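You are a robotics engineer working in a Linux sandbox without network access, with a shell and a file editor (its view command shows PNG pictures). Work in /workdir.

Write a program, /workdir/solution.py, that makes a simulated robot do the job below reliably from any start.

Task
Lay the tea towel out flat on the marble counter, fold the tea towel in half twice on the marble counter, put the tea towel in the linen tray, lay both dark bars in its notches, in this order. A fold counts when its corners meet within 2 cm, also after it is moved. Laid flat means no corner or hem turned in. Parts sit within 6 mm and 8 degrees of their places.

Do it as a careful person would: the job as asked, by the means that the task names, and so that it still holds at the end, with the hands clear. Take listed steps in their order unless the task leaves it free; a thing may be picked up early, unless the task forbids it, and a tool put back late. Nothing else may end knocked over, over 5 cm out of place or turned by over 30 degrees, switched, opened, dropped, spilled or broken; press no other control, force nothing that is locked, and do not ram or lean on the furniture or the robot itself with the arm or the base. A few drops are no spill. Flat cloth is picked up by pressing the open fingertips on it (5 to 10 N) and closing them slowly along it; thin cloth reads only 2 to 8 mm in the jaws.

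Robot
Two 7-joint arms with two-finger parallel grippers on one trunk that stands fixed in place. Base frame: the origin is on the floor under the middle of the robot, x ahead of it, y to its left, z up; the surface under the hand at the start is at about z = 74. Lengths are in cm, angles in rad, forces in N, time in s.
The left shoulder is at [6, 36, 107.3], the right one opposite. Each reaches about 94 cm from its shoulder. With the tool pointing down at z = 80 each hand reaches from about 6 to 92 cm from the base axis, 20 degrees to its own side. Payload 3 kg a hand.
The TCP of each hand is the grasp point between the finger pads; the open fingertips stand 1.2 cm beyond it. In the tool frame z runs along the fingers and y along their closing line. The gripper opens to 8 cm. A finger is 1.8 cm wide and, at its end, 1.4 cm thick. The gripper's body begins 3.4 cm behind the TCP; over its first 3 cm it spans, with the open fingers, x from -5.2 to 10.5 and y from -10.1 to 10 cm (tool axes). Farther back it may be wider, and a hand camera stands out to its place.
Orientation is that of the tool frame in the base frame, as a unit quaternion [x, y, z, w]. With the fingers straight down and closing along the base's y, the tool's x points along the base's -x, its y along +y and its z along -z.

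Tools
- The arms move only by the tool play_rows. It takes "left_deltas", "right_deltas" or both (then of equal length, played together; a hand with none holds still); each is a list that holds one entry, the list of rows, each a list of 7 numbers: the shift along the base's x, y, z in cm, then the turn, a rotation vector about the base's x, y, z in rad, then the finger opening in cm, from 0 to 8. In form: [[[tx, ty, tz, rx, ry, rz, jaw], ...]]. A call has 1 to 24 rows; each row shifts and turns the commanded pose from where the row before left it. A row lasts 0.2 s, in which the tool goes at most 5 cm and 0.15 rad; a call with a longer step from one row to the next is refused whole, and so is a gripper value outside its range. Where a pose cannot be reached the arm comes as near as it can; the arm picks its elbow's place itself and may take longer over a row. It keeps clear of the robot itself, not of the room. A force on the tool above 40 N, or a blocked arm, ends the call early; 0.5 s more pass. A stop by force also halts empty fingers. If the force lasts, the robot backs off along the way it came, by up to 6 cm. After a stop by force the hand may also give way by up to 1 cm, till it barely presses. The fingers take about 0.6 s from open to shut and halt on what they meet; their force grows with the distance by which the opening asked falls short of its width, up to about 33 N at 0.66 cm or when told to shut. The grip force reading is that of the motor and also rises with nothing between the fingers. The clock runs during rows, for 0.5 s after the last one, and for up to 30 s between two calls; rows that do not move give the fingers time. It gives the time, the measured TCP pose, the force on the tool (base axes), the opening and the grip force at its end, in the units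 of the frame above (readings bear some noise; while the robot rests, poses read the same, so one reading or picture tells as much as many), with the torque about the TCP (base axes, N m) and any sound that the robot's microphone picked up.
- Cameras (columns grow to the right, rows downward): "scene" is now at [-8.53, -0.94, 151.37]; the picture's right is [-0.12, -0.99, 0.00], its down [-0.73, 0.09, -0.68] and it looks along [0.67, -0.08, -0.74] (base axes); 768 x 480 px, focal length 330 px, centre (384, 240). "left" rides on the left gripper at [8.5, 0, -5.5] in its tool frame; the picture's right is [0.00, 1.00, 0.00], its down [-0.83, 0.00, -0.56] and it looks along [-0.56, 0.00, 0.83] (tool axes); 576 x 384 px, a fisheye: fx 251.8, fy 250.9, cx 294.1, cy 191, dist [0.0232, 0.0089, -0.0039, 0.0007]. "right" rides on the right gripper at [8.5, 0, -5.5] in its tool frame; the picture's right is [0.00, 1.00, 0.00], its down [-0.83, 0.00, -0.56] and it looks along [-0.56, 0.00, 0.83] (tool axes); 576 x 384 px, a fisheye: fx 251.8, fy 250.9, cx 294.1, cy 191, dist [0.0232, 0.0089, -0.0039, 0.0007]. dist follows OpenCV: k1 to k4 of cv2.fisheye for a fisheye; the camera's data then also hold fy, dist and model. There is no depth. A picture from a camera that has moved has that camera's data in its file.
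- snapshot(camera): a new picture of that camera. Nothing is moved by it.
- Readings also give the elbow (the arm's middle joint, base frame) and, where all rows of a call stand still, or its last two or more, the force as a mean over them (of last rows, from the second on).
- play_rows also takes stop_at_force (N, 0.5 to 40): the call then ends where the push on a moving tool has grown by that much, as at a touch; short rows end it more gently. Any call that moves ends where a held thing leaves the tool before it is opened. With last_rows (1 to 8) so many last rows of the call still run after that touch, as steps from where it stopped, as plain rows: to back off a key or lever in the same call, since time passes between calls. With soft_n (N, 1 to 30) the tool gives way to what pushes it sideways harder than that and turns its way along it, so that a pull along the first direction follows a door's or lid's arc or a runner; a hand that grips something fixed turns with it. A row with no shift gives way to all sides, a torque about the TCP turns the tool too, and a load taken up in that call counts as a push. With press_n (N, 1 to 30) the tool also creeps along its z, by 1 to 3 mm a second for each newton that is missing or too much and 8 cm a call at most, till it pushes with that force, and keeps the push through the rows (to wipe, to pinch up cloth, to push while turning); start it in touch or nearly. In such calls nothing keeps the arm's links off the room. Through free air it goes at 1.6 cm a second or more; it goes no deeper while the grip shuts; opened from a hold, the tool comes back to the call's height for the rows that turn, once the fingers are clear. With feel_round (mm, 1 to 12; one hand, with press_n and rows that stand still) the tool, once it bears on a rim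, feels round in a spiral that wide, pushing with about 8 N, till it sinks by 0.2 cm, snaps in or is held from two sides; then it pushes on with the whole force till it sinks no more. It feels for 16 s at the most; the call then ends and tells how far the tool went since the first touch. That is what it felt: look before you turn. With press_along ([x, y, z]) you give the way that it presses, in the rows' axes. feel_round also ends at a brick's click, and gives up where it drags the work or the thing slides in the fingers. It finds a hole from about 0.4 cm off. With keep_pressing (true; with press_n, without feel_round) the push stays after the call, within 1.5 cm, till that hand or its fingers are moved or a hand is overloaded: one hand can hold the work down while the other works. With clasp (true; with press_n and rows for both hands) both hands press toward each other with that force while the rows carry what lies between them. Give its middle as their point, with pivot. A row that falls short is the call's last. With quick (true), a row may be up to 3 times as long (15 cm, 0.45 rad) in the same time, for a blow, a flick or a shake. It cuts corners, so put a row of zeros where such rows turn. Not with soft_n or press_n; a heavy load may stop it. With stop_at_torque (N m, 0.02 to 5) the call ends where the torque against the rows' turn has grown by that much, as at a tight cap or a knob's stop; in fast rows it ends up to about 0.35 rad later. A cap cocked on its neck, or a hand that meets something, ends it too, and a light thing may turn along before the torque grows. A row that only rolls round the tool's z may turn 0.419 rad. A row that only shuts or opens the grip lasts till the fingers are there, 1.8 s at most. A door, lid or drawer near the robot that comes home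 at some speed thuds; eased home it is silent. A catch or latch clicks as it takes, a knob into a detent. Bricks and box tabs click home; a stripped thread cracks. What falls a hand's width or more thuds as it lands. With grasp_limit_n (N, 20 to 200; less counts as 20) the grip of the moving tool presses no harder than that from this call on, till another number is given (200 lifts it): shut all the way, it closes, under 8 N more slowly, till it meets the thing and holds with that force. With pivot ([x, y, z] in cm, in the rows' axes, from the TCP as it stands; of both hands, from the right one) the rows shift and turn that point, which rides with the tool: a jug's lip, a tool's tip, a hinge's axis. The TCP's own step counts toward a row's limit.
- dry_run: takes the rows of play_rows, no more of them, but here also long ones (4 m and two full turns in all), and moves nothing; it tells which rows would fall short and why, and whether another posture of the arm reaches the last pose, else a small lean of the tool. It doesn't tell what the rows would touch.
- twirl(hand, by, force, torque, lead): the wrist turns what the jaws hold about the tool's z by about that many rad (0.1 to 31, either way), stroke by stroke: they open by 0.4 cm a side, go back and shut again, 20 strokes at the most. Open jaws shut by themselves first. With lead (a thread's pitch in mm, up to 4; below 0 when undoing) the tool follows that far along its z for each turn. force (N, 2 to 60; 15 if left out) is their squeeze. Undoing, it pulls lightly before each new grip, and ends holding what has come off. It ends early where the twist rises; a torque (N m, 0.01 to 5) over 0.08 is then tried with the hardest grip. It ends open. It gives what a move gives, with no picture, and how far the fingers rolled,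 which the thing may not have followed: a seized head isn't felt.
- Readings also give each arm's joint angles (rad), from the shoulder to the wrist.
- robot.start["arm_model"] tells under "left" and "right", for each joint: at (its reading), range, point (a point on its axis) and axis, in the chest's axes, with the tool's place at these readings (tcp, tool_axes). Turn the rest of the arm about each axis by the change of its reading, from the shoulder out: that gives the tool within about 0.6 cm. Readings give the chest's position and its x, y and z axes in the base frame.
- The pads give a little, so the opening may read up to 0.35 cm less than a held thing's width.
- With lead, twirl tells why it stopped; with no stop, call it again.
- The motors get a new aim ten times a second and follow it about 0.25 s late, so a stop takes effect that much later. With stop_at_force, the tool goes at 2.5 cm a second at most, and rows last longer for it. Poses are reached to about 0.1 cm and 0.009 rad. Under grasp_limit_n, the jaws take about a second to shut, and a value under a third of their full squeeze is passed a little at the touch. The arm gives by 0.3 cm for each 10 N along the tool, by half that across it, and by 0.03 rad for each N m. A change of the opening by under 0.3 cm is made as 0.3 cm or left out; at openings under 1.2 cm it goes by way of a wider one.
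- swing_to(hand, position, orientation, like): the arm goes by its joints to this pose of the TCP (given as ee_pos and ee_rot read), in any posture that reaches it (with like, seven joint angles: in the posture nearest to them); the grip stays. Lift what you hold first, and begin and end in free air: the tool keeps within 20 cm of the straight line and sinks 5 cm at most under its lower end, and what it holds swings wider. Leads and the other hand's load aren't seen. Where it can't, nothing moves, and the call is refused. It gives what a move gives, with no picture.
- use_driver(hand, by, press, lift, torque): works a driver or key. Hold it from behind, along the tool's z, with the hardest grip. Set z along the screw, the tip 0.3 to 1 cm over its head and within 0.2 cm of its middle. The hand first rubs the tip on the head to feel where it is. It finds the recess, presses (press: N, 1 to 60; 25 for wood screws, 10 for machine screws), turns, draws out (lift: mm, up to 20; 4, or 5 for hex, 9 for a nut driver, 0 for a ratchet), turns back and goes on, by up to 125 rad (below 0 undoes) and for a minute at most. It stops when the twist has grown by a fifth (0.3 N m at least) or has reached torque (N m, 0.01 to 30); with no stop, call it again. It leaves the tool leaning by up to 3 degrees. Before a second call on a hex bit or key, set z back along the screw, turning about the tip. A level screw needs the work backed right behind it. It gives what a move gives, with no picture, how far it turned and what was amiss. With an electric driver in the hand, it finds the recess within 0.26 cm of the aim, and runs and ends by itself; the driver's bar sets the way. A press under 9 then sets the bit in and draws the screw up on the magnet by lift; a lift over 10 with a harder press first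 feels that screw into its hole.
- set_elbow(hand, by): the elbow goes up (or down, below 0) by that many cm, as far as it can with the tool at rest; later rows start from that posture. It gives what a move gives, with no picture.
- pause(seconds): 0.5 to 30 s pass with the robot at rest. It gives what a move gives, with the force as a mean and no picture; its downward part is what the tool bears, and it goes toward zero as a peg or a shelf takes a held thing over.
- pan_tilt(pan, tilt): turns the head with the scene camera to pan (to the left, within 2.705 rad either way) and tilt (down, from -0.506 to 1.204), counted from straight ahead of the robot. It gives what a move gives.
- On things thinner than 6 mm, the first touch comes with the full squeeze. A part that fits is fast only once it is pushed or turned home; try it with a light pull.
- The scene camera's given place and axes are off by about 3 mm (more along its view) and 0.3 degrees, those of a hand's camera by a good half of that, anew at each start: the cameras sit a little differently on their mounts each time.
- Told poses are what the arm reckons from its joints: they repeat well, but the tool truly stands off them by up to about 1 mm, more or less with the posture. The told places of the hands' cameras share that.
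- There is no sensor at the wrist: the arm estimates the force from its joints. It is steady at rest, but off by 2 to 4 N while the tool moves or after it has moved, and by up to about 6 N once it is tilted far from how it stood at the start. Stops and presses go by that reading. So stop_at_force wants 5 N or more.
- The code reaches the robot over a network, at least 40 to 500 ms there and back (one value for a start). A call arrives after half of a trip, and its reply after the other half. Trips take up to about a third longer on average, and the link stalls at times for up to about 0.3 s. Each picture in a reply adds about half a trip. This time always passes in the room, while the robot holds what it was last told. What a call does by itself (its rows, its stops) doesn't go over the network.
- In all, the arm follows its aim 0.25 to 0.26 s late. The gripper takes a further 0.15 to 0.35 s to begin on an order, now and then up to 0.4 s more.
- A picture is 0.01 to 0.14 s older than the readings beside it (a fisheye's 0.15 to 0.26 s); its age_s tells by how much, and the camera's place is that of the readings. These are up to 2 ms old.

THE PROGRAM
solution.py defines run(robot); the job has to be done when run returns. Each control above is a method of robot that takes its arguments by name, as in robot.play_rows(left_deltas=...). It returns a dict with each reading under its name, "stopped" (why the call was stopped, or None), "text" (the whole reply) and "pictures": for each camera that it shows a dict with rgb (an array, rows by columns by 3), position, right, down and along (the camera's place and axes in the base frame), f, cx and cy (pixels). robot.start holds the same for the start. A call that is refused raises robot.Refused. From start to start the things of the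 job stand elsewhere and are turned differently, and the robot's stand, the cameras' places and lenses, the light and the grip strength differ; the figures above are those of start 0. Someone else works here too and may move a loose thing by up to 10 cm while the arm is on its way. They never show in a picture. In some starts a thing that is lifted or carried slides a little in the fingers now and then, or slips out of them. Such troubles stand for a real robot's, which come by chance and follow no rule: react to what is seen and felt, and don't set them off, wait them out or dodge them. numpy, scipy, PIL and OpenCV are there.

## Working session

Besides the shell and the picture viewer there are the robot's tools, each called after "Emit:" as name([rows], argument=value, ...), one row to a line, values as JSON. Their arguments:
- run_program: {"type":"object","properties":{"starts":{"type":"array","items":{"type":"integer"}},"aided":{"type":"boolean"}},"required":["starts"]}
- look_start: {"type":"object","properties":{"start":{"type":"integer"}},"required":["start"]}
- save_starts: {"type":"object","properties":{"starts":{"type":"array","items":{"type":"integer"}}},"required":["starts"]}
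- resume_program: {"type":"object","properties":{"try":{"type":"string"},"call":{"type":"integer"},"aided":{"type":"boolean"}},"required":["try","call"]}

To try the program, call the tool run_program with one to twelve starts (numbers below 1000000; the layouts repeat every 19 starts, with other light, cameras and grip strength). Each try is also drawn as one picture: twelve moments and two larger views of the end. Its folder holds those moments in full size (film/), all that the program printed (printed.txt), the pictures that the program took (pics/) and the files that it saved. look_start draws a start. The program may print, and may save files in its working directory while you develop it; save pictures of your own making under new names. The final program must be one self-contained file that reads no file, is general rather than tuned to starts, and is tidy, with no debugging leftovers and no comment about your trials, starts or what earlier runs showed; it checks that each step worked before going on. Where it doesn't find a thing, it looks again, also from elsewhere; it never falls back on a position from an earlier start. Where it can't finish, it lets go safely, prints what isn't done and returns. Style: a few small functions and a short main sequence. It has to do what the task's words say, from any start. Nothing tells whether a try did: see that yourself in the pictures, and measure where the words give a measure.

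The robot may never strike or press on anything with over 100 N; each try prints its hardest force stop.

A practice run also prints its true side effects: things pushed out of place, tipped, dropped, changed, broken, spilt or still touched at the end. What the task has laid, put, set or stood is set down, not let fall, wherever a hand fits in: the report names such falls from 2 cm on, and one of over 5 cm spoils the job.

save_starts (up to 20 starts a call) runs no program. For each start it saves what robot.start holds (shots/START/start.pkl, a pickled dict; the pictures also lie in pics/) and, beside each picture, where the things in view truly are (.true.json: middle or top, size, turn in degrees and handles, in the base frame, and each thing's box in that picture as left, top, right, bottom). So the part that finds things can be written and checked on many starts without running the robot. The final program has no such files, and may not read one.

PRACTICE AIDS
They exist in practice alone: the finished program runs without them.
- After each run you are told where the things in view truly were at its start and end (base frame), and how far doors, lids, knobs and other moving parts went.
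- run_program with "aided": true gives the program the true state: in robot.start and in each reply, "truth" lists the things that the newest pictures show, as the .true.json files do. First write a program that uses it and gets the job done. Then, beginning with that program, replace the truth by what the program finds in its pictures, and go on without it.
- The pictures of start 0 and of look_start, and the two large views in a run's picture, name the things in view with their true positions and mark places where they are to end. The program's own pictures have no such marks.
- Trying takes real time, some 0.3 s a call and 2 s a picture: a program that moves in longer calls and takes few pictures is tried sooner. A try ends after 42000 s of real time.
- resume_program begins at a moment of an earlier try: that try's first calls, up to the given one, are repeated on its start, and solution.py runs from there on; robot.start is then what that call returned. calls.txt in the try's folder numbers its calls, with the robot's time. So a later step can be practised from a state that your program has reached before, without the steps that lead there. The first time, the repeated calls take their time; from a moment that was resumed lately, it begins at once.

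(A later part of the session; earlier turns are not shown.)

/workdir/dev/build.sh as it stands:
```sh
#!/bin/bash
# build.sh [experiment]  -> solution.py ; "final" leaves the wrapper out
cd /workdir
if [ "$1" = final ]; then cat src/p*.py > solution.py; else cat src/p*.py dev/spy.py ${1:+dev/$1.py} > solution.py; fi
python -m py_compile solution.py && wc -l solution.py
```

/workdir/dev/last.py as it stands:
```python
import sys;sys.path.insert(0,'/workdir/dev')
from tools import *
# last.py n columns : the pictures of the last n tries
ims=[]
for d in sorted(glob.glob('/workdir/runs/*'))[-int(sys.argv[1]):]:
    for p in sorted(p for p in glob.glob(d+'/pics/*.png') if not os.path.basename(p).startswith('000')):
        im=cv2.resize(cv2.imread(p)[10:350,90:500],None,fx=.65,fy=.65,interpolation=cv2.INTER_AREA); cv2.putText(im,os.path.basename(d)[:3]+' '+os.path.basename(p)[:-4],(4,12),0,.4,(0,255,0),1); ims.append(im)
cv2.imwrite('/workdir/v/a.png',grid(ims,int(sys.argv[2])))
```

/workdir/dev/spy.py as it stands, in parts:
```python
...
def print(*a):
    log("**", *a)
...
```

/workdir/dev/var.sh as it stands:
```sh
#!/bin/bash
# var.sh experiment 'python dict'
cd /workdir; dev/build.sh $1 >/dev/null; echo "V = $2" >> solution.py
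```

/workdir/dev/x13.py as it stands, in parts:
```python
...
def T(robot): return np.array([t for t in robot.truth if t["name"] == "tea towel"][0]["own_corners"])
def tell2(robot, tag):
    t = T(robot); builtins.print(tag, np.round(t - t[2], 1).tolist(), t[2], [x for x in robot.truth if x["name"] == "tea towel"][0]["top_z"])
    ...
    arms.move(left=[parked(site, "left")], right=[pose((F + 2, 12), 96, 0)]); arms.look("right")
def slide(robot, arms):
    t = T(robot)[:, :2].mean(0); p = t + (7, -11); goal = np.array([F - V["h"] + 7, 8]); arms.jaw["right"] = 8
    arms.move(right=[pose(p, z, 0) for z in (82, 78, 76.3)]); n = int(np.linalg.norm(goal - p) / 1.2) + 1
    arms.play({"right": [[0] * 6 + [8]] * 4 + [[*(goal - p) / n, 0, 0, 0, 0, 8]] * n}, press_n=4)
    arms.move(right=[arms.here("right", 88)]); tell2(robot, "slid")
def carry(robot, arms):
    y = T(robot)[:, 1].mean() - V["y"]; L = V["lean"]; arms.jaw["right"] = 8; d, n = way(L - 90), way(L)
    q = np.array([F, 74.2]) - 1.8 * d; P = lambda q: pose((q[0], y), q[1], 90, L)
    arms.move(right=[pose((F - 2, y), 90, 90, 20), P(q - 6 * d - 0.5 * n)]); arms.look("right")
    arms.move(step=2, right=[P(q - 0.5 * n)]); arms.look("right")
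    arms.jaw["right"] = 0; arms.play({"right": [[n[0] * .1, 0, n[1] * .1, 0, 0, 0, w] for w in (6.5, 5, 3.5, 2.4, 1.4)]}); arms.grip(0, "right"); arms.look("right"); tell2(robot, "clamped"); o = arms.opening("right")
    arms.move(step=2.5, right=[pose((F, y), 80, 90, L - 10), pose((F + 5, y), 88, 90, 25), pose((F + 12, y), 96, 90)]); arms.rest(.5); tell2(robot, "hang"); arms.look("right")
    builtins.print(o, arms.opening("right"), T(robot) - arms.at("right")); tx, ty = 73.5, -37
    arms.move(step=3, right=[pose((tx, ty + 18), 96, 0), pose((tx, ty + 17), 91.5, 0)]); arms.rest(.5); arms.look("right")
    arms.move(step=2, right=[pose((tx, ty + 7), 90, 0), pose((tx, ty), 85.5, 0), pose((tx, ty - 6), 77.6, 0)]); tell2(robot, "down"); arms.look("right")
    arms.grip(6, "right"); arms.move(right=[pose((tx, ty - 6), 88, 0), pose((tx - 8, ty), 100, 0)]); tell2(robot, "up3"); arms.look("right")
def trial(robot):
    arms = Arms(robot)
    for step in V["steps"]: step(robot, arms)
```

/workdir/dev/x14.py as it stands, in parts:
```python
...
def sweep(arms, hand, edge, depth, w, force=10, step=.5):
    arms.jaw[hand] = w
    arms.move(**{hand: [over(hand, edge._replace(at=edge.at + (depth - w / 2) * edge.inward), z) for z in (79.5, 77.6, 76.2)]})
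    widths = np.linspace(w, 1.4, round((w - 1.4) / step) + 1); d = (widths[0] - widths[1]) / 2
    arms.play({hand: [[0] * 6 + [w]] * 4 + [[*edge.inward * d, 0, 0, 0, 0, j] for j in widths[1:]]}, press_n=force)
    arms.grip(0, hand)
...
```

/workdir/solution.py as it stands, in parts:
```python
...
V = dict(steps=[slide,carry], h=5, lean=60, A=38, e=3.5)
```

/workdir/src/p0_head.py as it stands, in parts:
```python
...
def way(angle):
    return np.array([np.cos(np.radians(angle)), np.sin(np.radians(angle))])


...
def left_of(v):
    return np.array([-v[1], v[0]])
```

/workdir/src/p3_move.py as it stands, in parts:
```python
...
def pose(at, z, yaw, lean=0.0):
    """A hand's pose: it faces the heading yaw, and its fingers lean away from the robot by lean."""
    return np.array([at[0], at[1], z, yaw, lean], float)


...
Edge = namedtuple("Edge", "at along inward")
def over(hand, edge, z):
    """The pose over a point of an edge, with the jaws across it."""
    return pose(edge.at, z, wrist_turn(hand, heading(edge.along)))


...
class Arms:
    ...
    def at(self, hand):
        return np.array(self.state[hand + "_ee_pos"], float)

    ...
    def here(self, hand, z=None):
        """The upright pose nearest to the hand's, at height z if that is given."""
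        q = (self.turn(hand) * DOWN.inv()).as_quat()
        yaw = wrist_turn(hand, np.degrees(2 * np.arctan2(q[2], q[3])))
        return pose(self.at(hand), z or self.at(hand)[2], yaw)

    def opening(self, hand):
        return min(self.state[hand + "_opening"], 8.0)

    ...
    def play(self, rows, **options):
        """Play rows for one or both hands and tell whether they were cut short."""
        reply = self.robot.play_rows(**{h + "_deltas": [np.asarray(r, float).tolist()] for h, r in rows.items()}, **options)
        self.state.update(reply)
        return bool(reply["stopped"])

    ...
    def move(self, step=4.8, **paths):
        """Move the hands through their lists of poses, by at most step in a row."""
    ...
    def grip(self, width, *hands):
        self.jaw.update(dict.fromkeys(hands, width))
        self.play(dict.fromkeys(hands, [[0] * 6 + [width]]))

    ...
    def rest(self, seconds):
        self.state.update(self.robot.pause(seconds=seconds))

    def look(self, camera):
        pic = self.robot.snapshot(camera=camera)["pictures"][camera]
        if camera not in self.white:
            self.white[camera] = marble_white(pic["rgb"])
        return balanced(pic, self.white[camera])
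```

View /workdir/v/a.png

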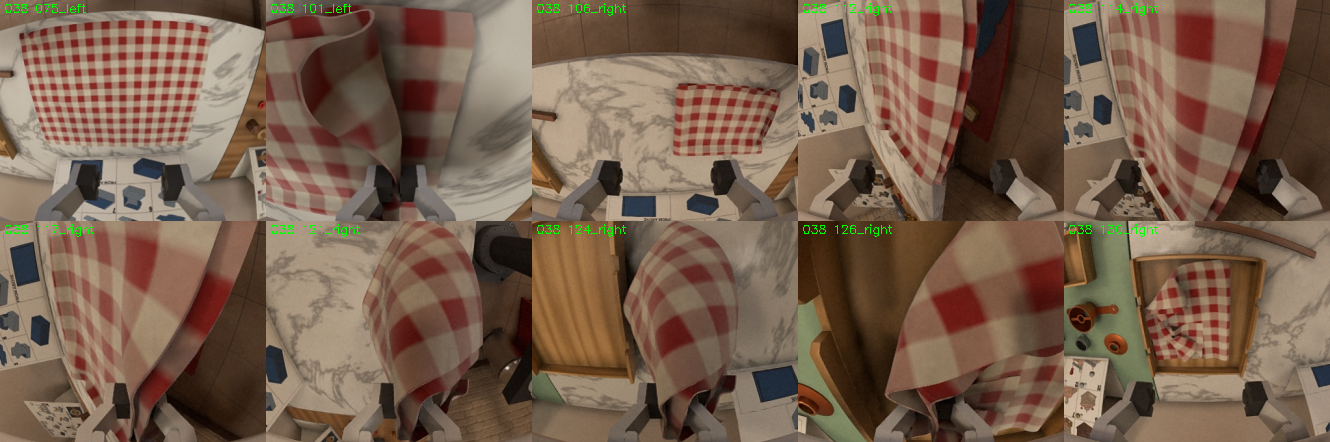

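```bash
cd /workdir && grep -n "snapshot" runs/038_start10/calls.txt | tail -9 | head -3; python - <<'EOF'
s=open('dev/x13.py').read()
i=s.index('def slide'); j=s.index('def trial')
s=s[:i]+'''def slide(robot, arms):
    c = T(robot)[:, :2].mean(0); p = c + 12 * way(-52); goal = np.array([F - V["h"] + 12, 4]); arms.jaw["right"] = 8
    arms.move(right=[pose(p, z, -26) for z in (82, 78, 76.3)]); n = int(np.linalg.norm(goal - p) / 1.2) + 1
    arms.play({"right": [[0] * 6 + [8]] * 4 + [[*(goal - p) / n, 0, 0, 0, np.radians(52) / n, 8]] * n}, press_n=4)
    arms.move(right=[arms.here("right", 88)]); tell2(robot, "slid")
def carry(robot, arms):
    y = T(robot)[:, 1].mean(); L = V["lean"]; arms.jaw["right"] = 8; d, n = way(L - 90), way(L)
    q = np.array([F, 74.2]) - 1.8 * d; P = lambda q: pose((q[0], y), q[1], 90, L)
    arms.move(right=[pose((F - 2, y), 90, 90, 20), P(q - 6 * d - 0.5 * n)]); arms.look("right")
    arms.move(step=2, right=[P(q - 0.5 * n)])
    arms.jaw["right"] = 0; arms.play({"right": [[n[0] * .1, 0, n[1] * .1, 0, 0, 0, w] for w in (6.5, 5, 3.5, 2.4, 1.4)]}); arms.grip(0, "right"); arms.look("right"); tell2(robot, "clamped"); o = arms.opening("right")
    arms.move(step=2.5, right=[pose((F, y), 81, 90, L - 10), pose((F + 5, y), 93, 90, 20), pose((F + 14, y), 104, 90)]); arms.rest(.5); arms.look("right"); arms.look("left")
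    builtins.print(o, arms.opening("right"), (T(robot) - arms.at("right")).round(1).tolist()); tx, ty = 73.5, -37
    A = V["A"]; c = np.array([tx, ty]) - 14.25 * way(A); Q = lambda s, z: pose(c + s * way(A), z, 90 + A)
    arms.move(step=3, right=[Q(35, 106), Q(35, 102)]); arms.rest(.5); arms.look("right")
    arms.move(step=2, right=[Q(26, 100), Q(16, 93), Q(9, 85)]); arms.look("right")
    arms.move(step=2, right=[Q(V["e"], 77.6)]); tell2(robot, "down"); arms.look("right")
    arms.grip(5, "right"); arms.move(right=[Q(V["e"], 88), pose((tx - 8, ty), 100, 0)]); tell2(robot, "up3"); arms.look("right")
'''+s[j:]
open('dev/x14.py','w').write(s)
EOF
dev/var.sh x14 'dict(steps=[slide,carry], h=5, lean=60, A=38, e=3.5)'
```

```text
77:77 165.4 s snapshot
81:81 172.0 s snapshot
86:86 185.1 s snapshot
```

Emit:
resume_program(try="038_start10", call=81, aided=true)

```text
start 10: the program ran to its end; ended at 214 s after 23 calls; force stops 0; side effects: none; picture: runs/039_start10/film.png
truly, at the start (base frame, cm): tea towel middle [63.5, 40.9, 75.9], its own corners [[47.8, 39.8, 74.1], [59.5, 34.5, 74.1], [73.6, 47.8, 74.1], [64.0, 48.0, 74.3]], 23% lying open; marble counter top [74.9, 1.0, 74.0], turned 90.0 degrees; linen tray top [73.5, -37.0, 74.8], turned -90.0 degrees; dark bar middle [47.9, -31.1, 74.8], turned -93.0 degrees; dark bar middle [55.3, -25.4, 74.8], turned 82.0 degrees; linen tray middle [73.5, -37.0, 76.3], turned -90.0 degrees; mailer leaflet middle [92.6, 14.0, 88.7], turned -85.0 degrees
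truly, at the end (base frame, cm): tea towel middle [71.4, -39.0, 75.2], its own corners [[60.9, -47.5, 74.9], [61.7, -47.6, 75.7], [61.6, -46.5, 76.7], [63.0, -44.0, 74.9]], 25% lying open; marble counter top [74.9, 1.0, 74.0], turned 90.0 degrees; linen tray top [73.5, -37.0, 74.8], turned -90.0 degrees; dark bar middle [47.9, -31.1, 74.8], turned -93.0 degrees; dark bar middle [55.3, -25.4, 74.8], turned 82.0 degrees; linen tray middle [73.5, -37.0, 76.3], turned -90.0 degrees; wing nut middle [55.0, 57.5, 75.2], turned -120.0 degrees; copper hopper middle [70.5, -62.8, 76.3], turned -90.0 degrees; hopper lid middle [80.5, -58.3, 74.7], turned -90.0 degrees; grounds drawer middle [56.4, -62.8, 76.3], turned -90.0 degrees; thick washer middle [66.5, 58.5, 74.4], turned -90.0 degrees; wing nut middle [59.5, 64.5, 75.2], turned -70.0 degrees; pusher block middle [74.0, 57.5, 75.8], turned -90.0 degrees; thick washer middle [67.5, 65.0, 74.4], turned -90.0 degrees; ring burr middle [79.5, -68.3, 75.1], turned -20.0 degrees
truly, parts that move: blue mailer right front ear turns from 90 (shut) to 0 (open) degrees: -0 at the start, -0 to -0 on the way, -0 at the end; blue mailer front wall turns from 90 (shut) to 0 (open) degrees: 0 at the start, 0 to 0 on the way, 0 at the end; blue mailer right outer wall turns from 90 (shut) to 0 (open) degrees: -0 at the start, -0 to -0 on the way, -0 at the end; blue mailer right inner wall turns from 90 (shut) to 0 (open) degrees: -0 at the start, -0 to -0 on the way, -0 at the end; blue mailer left front ear turns from 90 (shut) to 0 (open) degrees: -0 at the start, -0 to -0 on the way, -0 at the end
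slid [[1.1, -0.4, -4.1], [0.9, -1.0, -3.1], [0.0, 0.0, 0.0], [1.7, -0.1, -3.8]] [41.1  5.3 74.6] 76.7
clamped [[3.8, 0.0, -1.9], [-0.1, -1.0, -1.4], [0.0, 0.0, 0.0], [3.9, 0.8, -2.0]] [41.3  5.2 76.3] 76.7
0.53 0.5 [[-0.2, 0.3, -1.4], [-1.6, -0.7, 2.2], [-0.4, 0.2, 2.6], [-0.2, 1.1, -1.6]]
down [[0.2, 0.1, -4.0], [-0.3, -1.5, -0.4], [0.0, 0.0, 0.0], [-0.3, 0.8, -4.3]] [ 64.5 -43.7  80.2] 80.2
up3 [[-0.7, -1.0, -1.8], [0.1, -1.1, -1.0], [0.0, 0.0, 0.0], [1.4, 2.5, -1.8]] [ 61.6 -46.5  76.7] 76.9
```

```bash
cd /workdir && python dev/last.py 1 5; grep -h "STOP\|\*\*" runs/039*/log.txt | cut -c1-300
```

```text
(no output)
```

View /workdir/v/a.png

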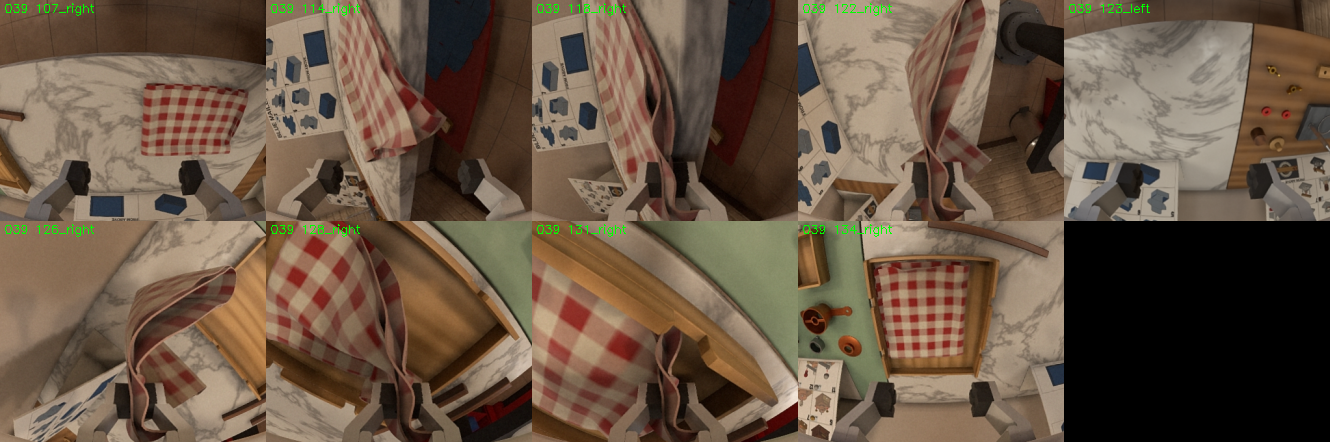

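```bash
cd /workdir && python - <<'EOF'
s=open('dev/x14.py').read()
i=s.index('def carry'); j=s.index('def trial')
s=s[:i]+'''def clamp(robot, arms):
    y = T(robot)[:, 1].mean(); L = V["lean"]; arms.jaw["right"] = 8; d, n = way(L - 90), way(L)
    tcp = lambda x, z, w: np.array([F + x, z]) - 1.2 * d + w / 2 * n
    P = lambda q: pose((q[0], y), q[1], 90, L); q = tcp(-1.2, 69.6, 8)
    arms.move(right=[pose((F - 2, y), 90, 90, 20), P(q - 7 * d)]); arms.look("right")
    arms.move(step=2, right=[P(q)])
    W = [(-1.2, 69.6, 8), (-1.3, 70.6, 7), (-1.6, 71.7, 6), (-1.9, 72.7, 5), (-1.9, 73.5, 4), (-1.2, 73.7, 3.4), (-.6, 73.8, 2.8), (-.6, 74.0, 2), (-.6, 74.1, 1.4)]
    arms.jaw["right"] = 0; arms.play({"right": [[(tcp(*b) - tcp(*a))[0], 0, (tcp(*b) - tcp(*a))[1], 0, 0, 0, b[2]] for a, b in zip(W, W[1:])]}); arms.grip(0, "right"); arms.look("right"); tell2(robot, "clamped")
    arms.move(step=2.5, right=[pose((F, y), 81, 90, L - 10), pose((F + 5, y), 93, 90, 20), pose((F + 14, y), 104, 90)])
def closed(robot, arms):
    c = T(robot)[:, :2].mean(0); u = way(128); edge = Edge(c - 27.3 * u, -left_of(u), u); arms.jaw["right"] = 8
    arms.move(right=[over("right", edge, 88)]); arms.look("right"); sweep(arms, "right", edge, V["d"], V["d"] + 2.5); arms.look("right"); p = arms.at("right")[:2]; yaw = arms.here("right")[3]
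    arms.move(step=2.5, right=[pose(p, 81, yaw), pose(p + 4 * u, 93, yaw), pose(p + 9 * u, 104, yaw)])
def carry(robot, arms):
    arms.rest(.5); arms.look("right")
    builtins.print(arms.opening("right"), (T(robot) - arms.at("right")).round(1).tolist()); tx, ty = 73.5, -37
    A = V["A"]; c = np.array([tx, ty]) - 14.25 * way(A); Q = lambda s, z: pose(c + s * way(A), z, V["yaw"])
    arms.move(step=3, right=[Q(35, 106), Q(35, 102.5)]); arms.rest(.5)
    arms.move(step=2, right=[Q(26, 100), Q(16, 93), Q(9, 85), Q(V["e"], 77.8)]); tell2(robot, "down"); arms.look("right")
    arms.grip(5, "right"); arms.move(right=[Q(V["e"], 88), pose((tx - 8, ty), 100, 0)]); tell2(robot, "up3"); arms.look("right")
'''+s[j:]
open('dev/x14.py','w').write(s)
EOF
dev/var.sh x14 'dict(steps=[slide,clamp,carry], h=4, lean=65, A=142, yaw=52, e=4.2)'
```

```text
(no output)
```

Emit:
resume_program(try="038_start10", call=81, aided=true)

```text
start 10: the program ran to its end; ended at 216 s after 19 calls; force stops 0; side effects: none; picture: runs/040_start10/film.png
truly, at the start (base frame, cm): tea towel middle [63.5, 40.9, 75.9], its own corners [[47.8, 39.8, 74.1], [59.5, 34.5, 74.1], [73.6, 47.8, 74.1], [64.0, 48.0, 74.3]], 23% lying open; marble counter top [74.9, 1.0, 74.0], turned 90.0 degrees; linen tray top [73.5, -37.0, 74.8], turned -90.0 degrees; dark bar middle [47.9, -31.1, 74.8], turned -93.0 degrees; dark bar middle [55.3, -25.4, 74.8], turned 82.0 degrees; linen tray middle [73.5, -37.0, 76.3], turned -90.0 degrees; mailer leaflet middle [92.6, 14.0, 88.7], turned -85.0 degrees
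truly, at the end (base frame, cm): tea towel middle [74.0, -39.0, 75.5], its own corners [[85.1, -45.9, 76.3], [85.4, -47.2, 75.9], [85.5, -47.1, 74.9], [84.5, -44.9, 76.0]], 25% lying open; marble counter top [74.9, 1.0, 74.0], turned 90.0 degrees; linen tray top [73.5, -37.0, 74.8], turned -90.0 degrees; dark bar middle [47.9, -31.1, 74.8], turned -93.0 degrees; dark bar middle [55.3, -25.4, 74.8], turned 82.0 degrees; linen tray middle [73.5, -37.0, 76.3], turned -90.0 degrees; wing nut middle [55.0, 57.5, 75.2], turned -120.0 degrees; copper hopper middle [70.5, -62.8, 76.3], turned -90.0 degrees; hopper lid middle [80.5, -58.3, 74.7], turned -90.0 degrees; grounds drawer middle [56.4, -62.8, 76.3], turned -90.0 degrees; thick washer middle [66.5, 58.5, 74.4], turned -90.0 degrees; wing nut middle [59.5, 64.5, 75.2], turned -70.0 degrees; pusher block middle [74.0, 57.5, 75.8], turned -90.0 degrees; thick washer middle [67.5, 65.0, 74.4], turned -90.0 degrees; ring burr middle [79.5, -68.3, 75.1], turned -20.0 degrees
truly, parts that move: blue mailer front wall turns from 90 (shut) to 0 (open) degrees: 0 at the start, 0 to 0 on the way, 0 at the end; blue mailer right front ear turns from 90 (shut) to 0 (open) degrees: -0 at the start, -0 to -0 on the way, -0 at the end; blue mailer right outer wall turns from 90 (shut) to 0 (open) degrees: -0 at the start, -0 to -0 on the way, -0 at the end; blue mailer left front ear turns from 90 (shut) to 0 (open) degrees: -0 at the start, -0 to -0 on the way, -0 at the end
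slid [[-0.3, -0.6, -2.9], [-0.2, -1.1, -2.0], [0.0, 0.0, 0.0], [0.5, -0.2, -2.6]] [42.2  5.6 74.9] 76.7
clamped [[-1.2, -0.7, 0.1], [-1.0, -0.8, 0.2], [0.0, 0.0, 0.0], [-0.2, -0.1, -0.5]] [42.6  5.5 76.1] 76.7
0.53 [[-0.2, -0.3, 2.6], [-0.0, -0.4, 2.4], [0.2, 0.4, 1.5], [-0.3, 0.3, 1.6]]
down [[-0.6, -0.2, 1.2], [-0.5, -0.4, 1.0], [0.0, 0.0, 0.0], [-0.3, 0.4, 0.2]] [ 81.7 -43.1  79.3] 80.5
up3 [[-0.4, 1.2, 1.4], [-0.1, -0.1, 1.0], [0.0, 0.0, 0.0], [-1.0, 2.2, 1.1]] [ 85.5 -47.1  74.9] 78.1
```

```bash
cd /workdir && dev/var.sh x14 'dict(steps=[closed,carry], d=5, A=38, yaw=-52, e=4.5)'
```

```text
(no output)
```

Emit:
resume_program(try="038_start10", call=81, aided=true)

```text
start 10: the program ran to its end; ended at 186 s after 7 calls; force stops 0; side effects: tea towel is still touched; picture: runs/041_start10/film.png
truly, at the start (base frame, cm): tea towel middle [63.5, 40.9, 75.9], its own corners [[47.8, 39.8, 74.1], [59.5, 34.5, 74.1], [73.6, 47.8, 74.1], [64.0, 48.0, 74.3]], 23% lying open; marble counter top [74.9, 1.0, 74.0], turned 90.0 degrees; linen tray top [73.5, -37.0, 74.8], turned -90.0 degrees; dark bar middle [47.9, -31.1, 74.8], turned -93.0 degrees; dark bar middle [55.3, -25.4, 74.8], turned 82.0 degrees; linen tray middle [73.5, -37.0, 76.3], turned -90.0 degrees; mailer leaflet middle [92.6, 14.0, 88.7], turned -85.0 degrees
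truly, at the end (base frame, cm): tea towel middle [60.0, 25.0, 90.3], its own corners [[59.6, 26.5, 76.8], [58.7, 27.4, 77.9], [59.0, 28.3, 78.6], [59.9, 23.3, 76.3]], 8% lying open; marble counter top [74.9, 1.0, 74.0], turned 90.0 degrees; linen tray top [73.5, -37.0, 74.8], turned -90.0 degrees; dark bar middle [47.9, -31.1, 74.8], turned -93.0 degrees; dark bar middle [55.3, -25.4, 74.8], turned 82.0 degrees; wing nut middle [55.0, 57.5, 75.2], turned -120.0 degrees; mailer leaflet middle [92.6, 14.0, 88.7], turned -85.0 degrees; thick washer middle [66.5, 58.5, 74.4], turned -90.0 degrees; wing nut middle [59.5, 64.5, 75.2], turned -70.0 degrees; pusher block middle [74.0, 57.5, 75.8], turned -90.0 degrees; thick washer middle [67.5, 65.0, 74.4], turned -90.0 degrees
truly, parts that move: blue mailer front wall turns from 90 (shut) to 0 (open) degrees: 0 at the start, 0 to 0 on the way, 0 at the end; blue mailer right front ear turns from 90 (shut) to 0 (open) degrees: -0 at the start, -0 to -0 on the way, -0 at the end
```

```bash
cd /workdir && python dev/last.py 2 6; grep -h "STOP\|\*\*" runs/04[01]*/log.txt | cut -c1-300
```

```text
**  line 797, in closed     arms.move(step=2.5, right=[pose(p, 81, yaw), pose(p + 4 * u, 93, yaw), pose(p + 9 * u, 104, yaw)])     ~~~~~~~~~^^^^^^^^^^^^^^^^^^^^^^^^^^^^^^^^^^^^^^^^^^^^^^^^^^^^^^^^^^^^^^^^^^^^^^^^^^^^^^^^^^^^^^^^^   File "solution.py", line 408, in move     raise Trouble(f"the {hand}
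```

View /workdir/v/a.png

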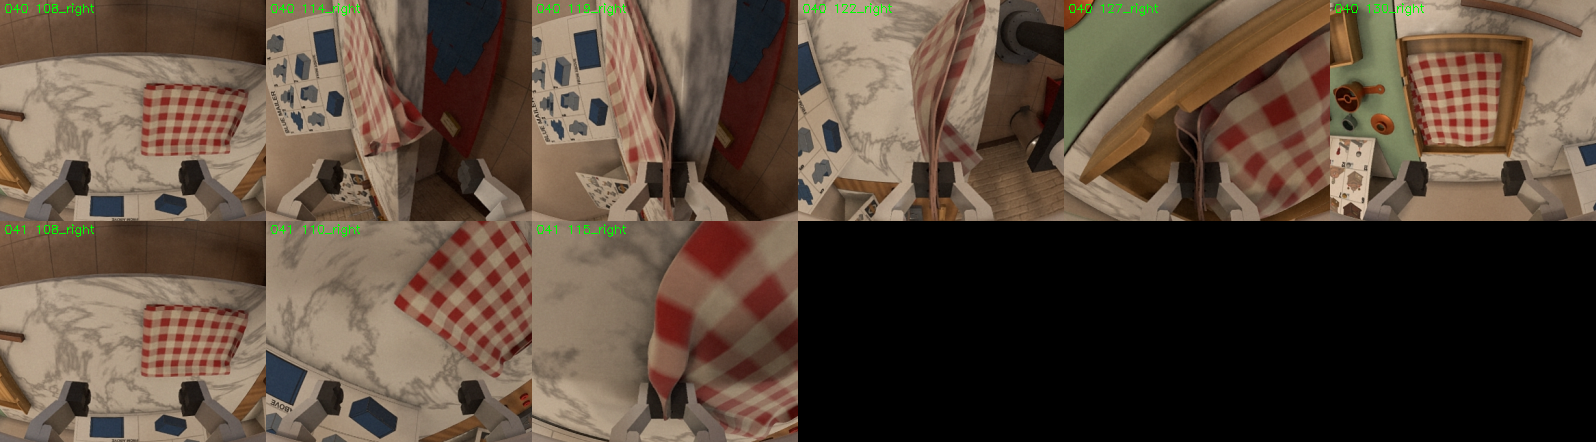

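```bash
cd /workdir; ls; ls src dev; wc -l src/*; cat src/p0_head.py src/p1_see.py
```

```text
__pycache__
dev
pics
runs
shots
solution.py
src
start0
v
dev:
base.py
build.sh
crop.py
dry.py
e1.py
e10.py
e2.py
e3.py
e4.py
e5.py
e6.py
e7.py
e8.py
e9.py
last.py
pics.py
pinches.py
sheet.py
spy.py
story.py
t_corner.py
tools.py
var.sh
x1.py
x10.py
x11.py
x12.py
x13.py
x14.py
x2.py
x3.py
x4.py
x5.py
x6.py
x7.py
x8.py
x9.py

src:
p0_head.py
p1_see.py
p2_things.py
p3_move.py
p4_towel.py
p5_fold.py
   47 src/p0_head.py
  150 src/p1_see.py
  109 src/p2_things.py
  146 src/p3_move.py
  196 src/p4_towel.py
   44 src/p5_fold.py
  692 total
"""Spread a tea towel, fold it twice, put it in the linen tray and lay two bars across it.

Lengths are in cm and angles in degrees, in the robot's base frame.
"""
from collections import namedtuple
from itertools import permutations, product

import cv2
import numpy as np
from scipy import ndimage
from scipy.optimize import least_squares, minimize
from scipy.spatial.transform import Rotation

TOP = 74.0                      # height of the counter
TOUCH = 75.4                    # TCP height with the fingertips on cloth
LONG, SHORT = 45.0, 35.0        # the towel's sides
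STRIPE = 1.765                  # width of its stripes
TRAY = (28.0, 22.8)             # outer size of the tray
RIM, END_WALL = 78.6, 77.3      # heights of its notched walls and of its end walls
NOTCH = 6.0                     # the notches lie this far from its middle
BAR = (24.4, 1.6)               # length and thickness of a bar
HANDS = ("left", "right")
SHOULDER = {"left": np.array([6, 36, 107.3]), "right": np.array([6, -36, 107.3])}
MID_YAW = {"left": -65, "right": 35}    # the middle of each wrist's turning range
DOWN = Rotation.from_quat([0, 1, 0, 0])


class Trouble(Exception):
    """A step did not work out."""


def unit(v):
    return np.asarray(v, float) / np.linalg.norm(v)


def way(angle):
    return np.array([np.cos(np.radians(angle)), np.sin(np.radians(angle))])


def heading(v):
    return np.degrees(np.arctan2(v[1], v[0]))


def left_of(v):
    return np.array([-v[1], v[0]])


# ---------------------------------------------------------------- seeing

def project(pic, points):
    """Pixel columns and rows of base-frame points."""
    d = points - np.asarray(pic["position"])
    x, y, z = d @ pic["right"], d @ pic["down"], d @ pic["along"]
    r = np.maximum(np.hypot(x, y), 1e-9)
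    t = np.arctan2(r, z)
    if "dist" in pic:
        t = t * (1 + sum(k * t ** (2 * i + 2) for i, k in enumerate(pic["dist"])))
    else:
        t = np.tan(np.minimum(t, 1.5))
    return pic["cx"] + pic["f"] * t * x / r, pic["cy"] + pic.get("fy", pic["f"]) * t * y / r


def marble_white(rgb):
    """The log colour of the marble: the brightest large part of a picture."""
    rgb = cv2.blur(rgb.astype("f"), (5, 5))[:260].reshape(-1, 3)
    rgb = rgb[rgb.max(1) < 250]
    least = rgb.min(1)
    return np.log(np.median(rgb[least > np.percentile(least, 88)], 0) + 2)


def balanced(pic, white):
    """The picture with its log colours against the marble's."""
    return {**pic, "log": (np.log(cv2.GaussianBlur(pic["rgb"].astype("f"), (0, 0), 0.6) + 2) - white).astype("f")}


def colours(pic, points):
    """Brightness, redness and yellowness at a grid of points, and which of them are in view."""
    u, v = project(pic, points)
    r, g, b = np.moveaxis(cv2.remap(pic["log"], u.astype("f"), v.astype("f"), cv2.INTER_LINEAR), -1, 0)
    rows, cols = pic["log"].shape[:2]
    seen = (u > 1) & (u < cols - 2) & (v > 1) & (v < rows - 2)
    if "dist" in pic:
        seen &= (np.hypot(u - pic["cx"], v - pic["cy"]) < 280) & (v < 325)
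    return g, r - g, g - b, seen


class Plan:
    """A picture laid out on a level plane, with rows along x and columns along y."""

    def __init__(self, pic, low, high, z=TOP + 0.1, res=5):
        self.low, self.res = np.array(low, float), res
        self.x, self.y = np.meshgrid(*[np.arange(a, b, 1 / res) for a, b in zip(low, high)], indexing="ij")
        points = np.stack([self.x, self.y, np.full_like(self.x, z)], -1)
        self.light, self.red, self.yellow, self.seen = colours(pic, points)

    def at(self, image, points):
        return ndimage.map_coordinates(image, ((points - self.low) * self.res).T, order=1, mode="nearest")

    def points(self, mask):
        return np.stack([self.x[mask], self.y[mask]], -1)

    def grown(self, mask, width):
        n = int(width * self.res) | 1
        return cv2.dilate(mask.astype("u1"), cv2.getStructuringElement(cv2.MORPH_ELLIPSE, (n, n))) > 0

    def opened(self, mask, width):
        return self.grown(~self.grown(~mask, width), width)

    def closed(self, mask, width):
        return ~self.opened(~mask, width)


def largest(mask):
    labels, count = ndimage.label(mask)
    return labels == 1 + np.argmax(np.bincount(labels.ravel(), minlength=2)[1:]) if count else mask


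class Cloth(Plan):
    """A plan of the towel: tone runs from 0 (no cloth) to 1 (red check), mask is its outline."""

    def __init__(self, pic, counter, z=TOP + 0.1):
        super().__init__(pic, (counter.front - 10, counter.left - 80), (counter.front + 50, counter.left + 6), z)
        beside = (self.x < counter.front + 0.3) | (self.y > counter.left - 0.3)
        checks = self.opened((self.red > 0.55) & (self.yellow < 0.25) & self.seen & ~beside, 0.5)
        near = self.grown(largest(self.grown(checks, 5)), 4.5)
        tint = self.red + 0.8 * self.yellow
        marble = (self.seen & ~near & ~beside & (np.abs(tint) < 0.15) & (self.light > -1.2)).astype("f")
        spread = lambda image: cv2.GaussianBlur(image, (0, 0), 4 * self.res)
        tint = tint - spread(tint * marble) / (spread(marble) + 1e-4)
        self.tone = (np.log1p(np.clip(tint, 0, 1) / 0.1) / np.log1p(10)).astype("f")
        other = ((self.yellow > np.where(beside, 0.12, 0.25)) | beside & (self.light < -0.8)) & (self.red < 0.7)
        self.tone[~self.seen | ~near | self.opened(other, 0.5)] = 0
        self.mask = ndimage.binary_fill_holes(largest(self.opened(self.closed(self.tone > 0.36, 2.4), 1.0)))


def check_pattern(p, q, reds, firsts=(1.32, 1.615)):
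    """The tone at p along the long hem and q along the short hem from a corner.

    reds tells for both hems whether the first stripe across them is a red one.
    """
    a, b = [0.5 + (0.5 - red) * np.tanh(2.7 * np.sin(np.pi * (np.maximum(s, 0.5) - first) / STRIPE))
            for s, red, first in zip((p, q), reds, firsts)]
    inside = (1 + np.tanh(p / 0.2)) * (1 + np.tanh(q / 0.2)) / 4
    return inside * np.minimum(0.22 + 0.3 * (a + b) + 0.4 * a * b, 1)


def corner_weight(p, q):
    """How much each spot round a corner counts: most of all the bare marble next to it."""
    edge = np.minimum(p, q)
    weight = (edge > -2) * (np.maximum(p, q) < 5.2) * np.exp(-(p * p + q * q) / 25) * np.where(edge < -0.3, 2, 1)
    return weight / weight.sum()


Corner = namedtuple("Corner", "at long short reds misfit")


def fit_corner(cloth, at, long, short, reds):
    """Refine a corner's place and the directions of its hems against the check pattern."""
    p, q = np.mgrid[-1.9:5.2:0.25, -1.9:5.2:0.25].reshape(2, -1)
    model, weight = check_pattern(p, q, reds), corner_weight(p, q)
    spots = lambda s: s[:2] + np.outer(p, s[2:4]) + np.outer(q, s[4:])

    def residual(s):
        error = cloth.at(cloth.tone, spots(s)) - model
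        stretch = [np.hypot(*s[2:4]) - 1, np.hypot(*s[4:]) - 1, 0.15 * s[2:4] @ s[4:]]
        return np.r_[np.sqrt(weight) * (error - np.clip(weight @ error, -0.1, 0.1)), 0.3 * np.array(stretch)]

    s = least_squares(residual, np.r_[at, long, short], x_scale=[1, 1, .2, .2, .2, .2], max_nfev=25).x
    unseen = weight @ (1 - cloth.at(cloth.seen.astype("f"), spots(s)))
    return Corner(s[:2], unit(s[2:4]), unit(s[4:]), reds, np.linalg.norm(residual(s)) + 0.3 * unseen)


def find_corners(cloth, limit=0.2):
    """The towel's corners that lie open on the marble, the clearest first."""
    offsets = np.moveaxis(np.mgrid[-7:7.01:2 / cloth.res, -7:7.01:2 / cloth.res], 0, -1)
    small = cv2.GaussianBlur(cloth.tone, (0, 0), 1)[::2, ::2]
    blur = lambda image, kernel: cv2.filter2D(image, -1, kernel.astype("f"), borderType=cv2.BORDER_CONSTANT)
    hems = [np.array([way(a), way(a + span)]) for a in range(0, 360, 10) for span in (78, 98)]
    fits = []
    for reds in product((0, 1), repeat=2):
        errors = []
        for hem in hems:
            p, q = np.moveaxis(offsets @ np.linalg.inv(hem), -1, 0)
            model, weight = check_pattern(p, q, reds, (1.47, 1.47)), corner_weight(p, q)
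            errors.append(blur(small ** 2, weight) - 2 * blur(small, weight * model) + (weight * model ** 2).sum())
        error, best = np.min(errors, 0), np.argmin(errors, 0)
        dips = np.argwhere((error == ndimage.minimum_filter(error, 5)) & (error < 0.035))
        for dip in sorted(dips, key=lambda d: error[tuple(d)])[:4]:
            at, (u, v) = cloth.low + dip * 2 / cloth.res, hems[best[tuple(dip)]]
            fits += [fit_corner(cloth, at, u, v, reds), fit_corner(cloth, at, v, u, reds[::-1])]
    corners = []
    for fit in sorted(fits, key=lambda c: c.misfit):
        if fit.misfit < limit and all(np.linalg.norm(fit.at - c.at) > 4 for c in corners):
            corners.append(fit)
    return corners
```

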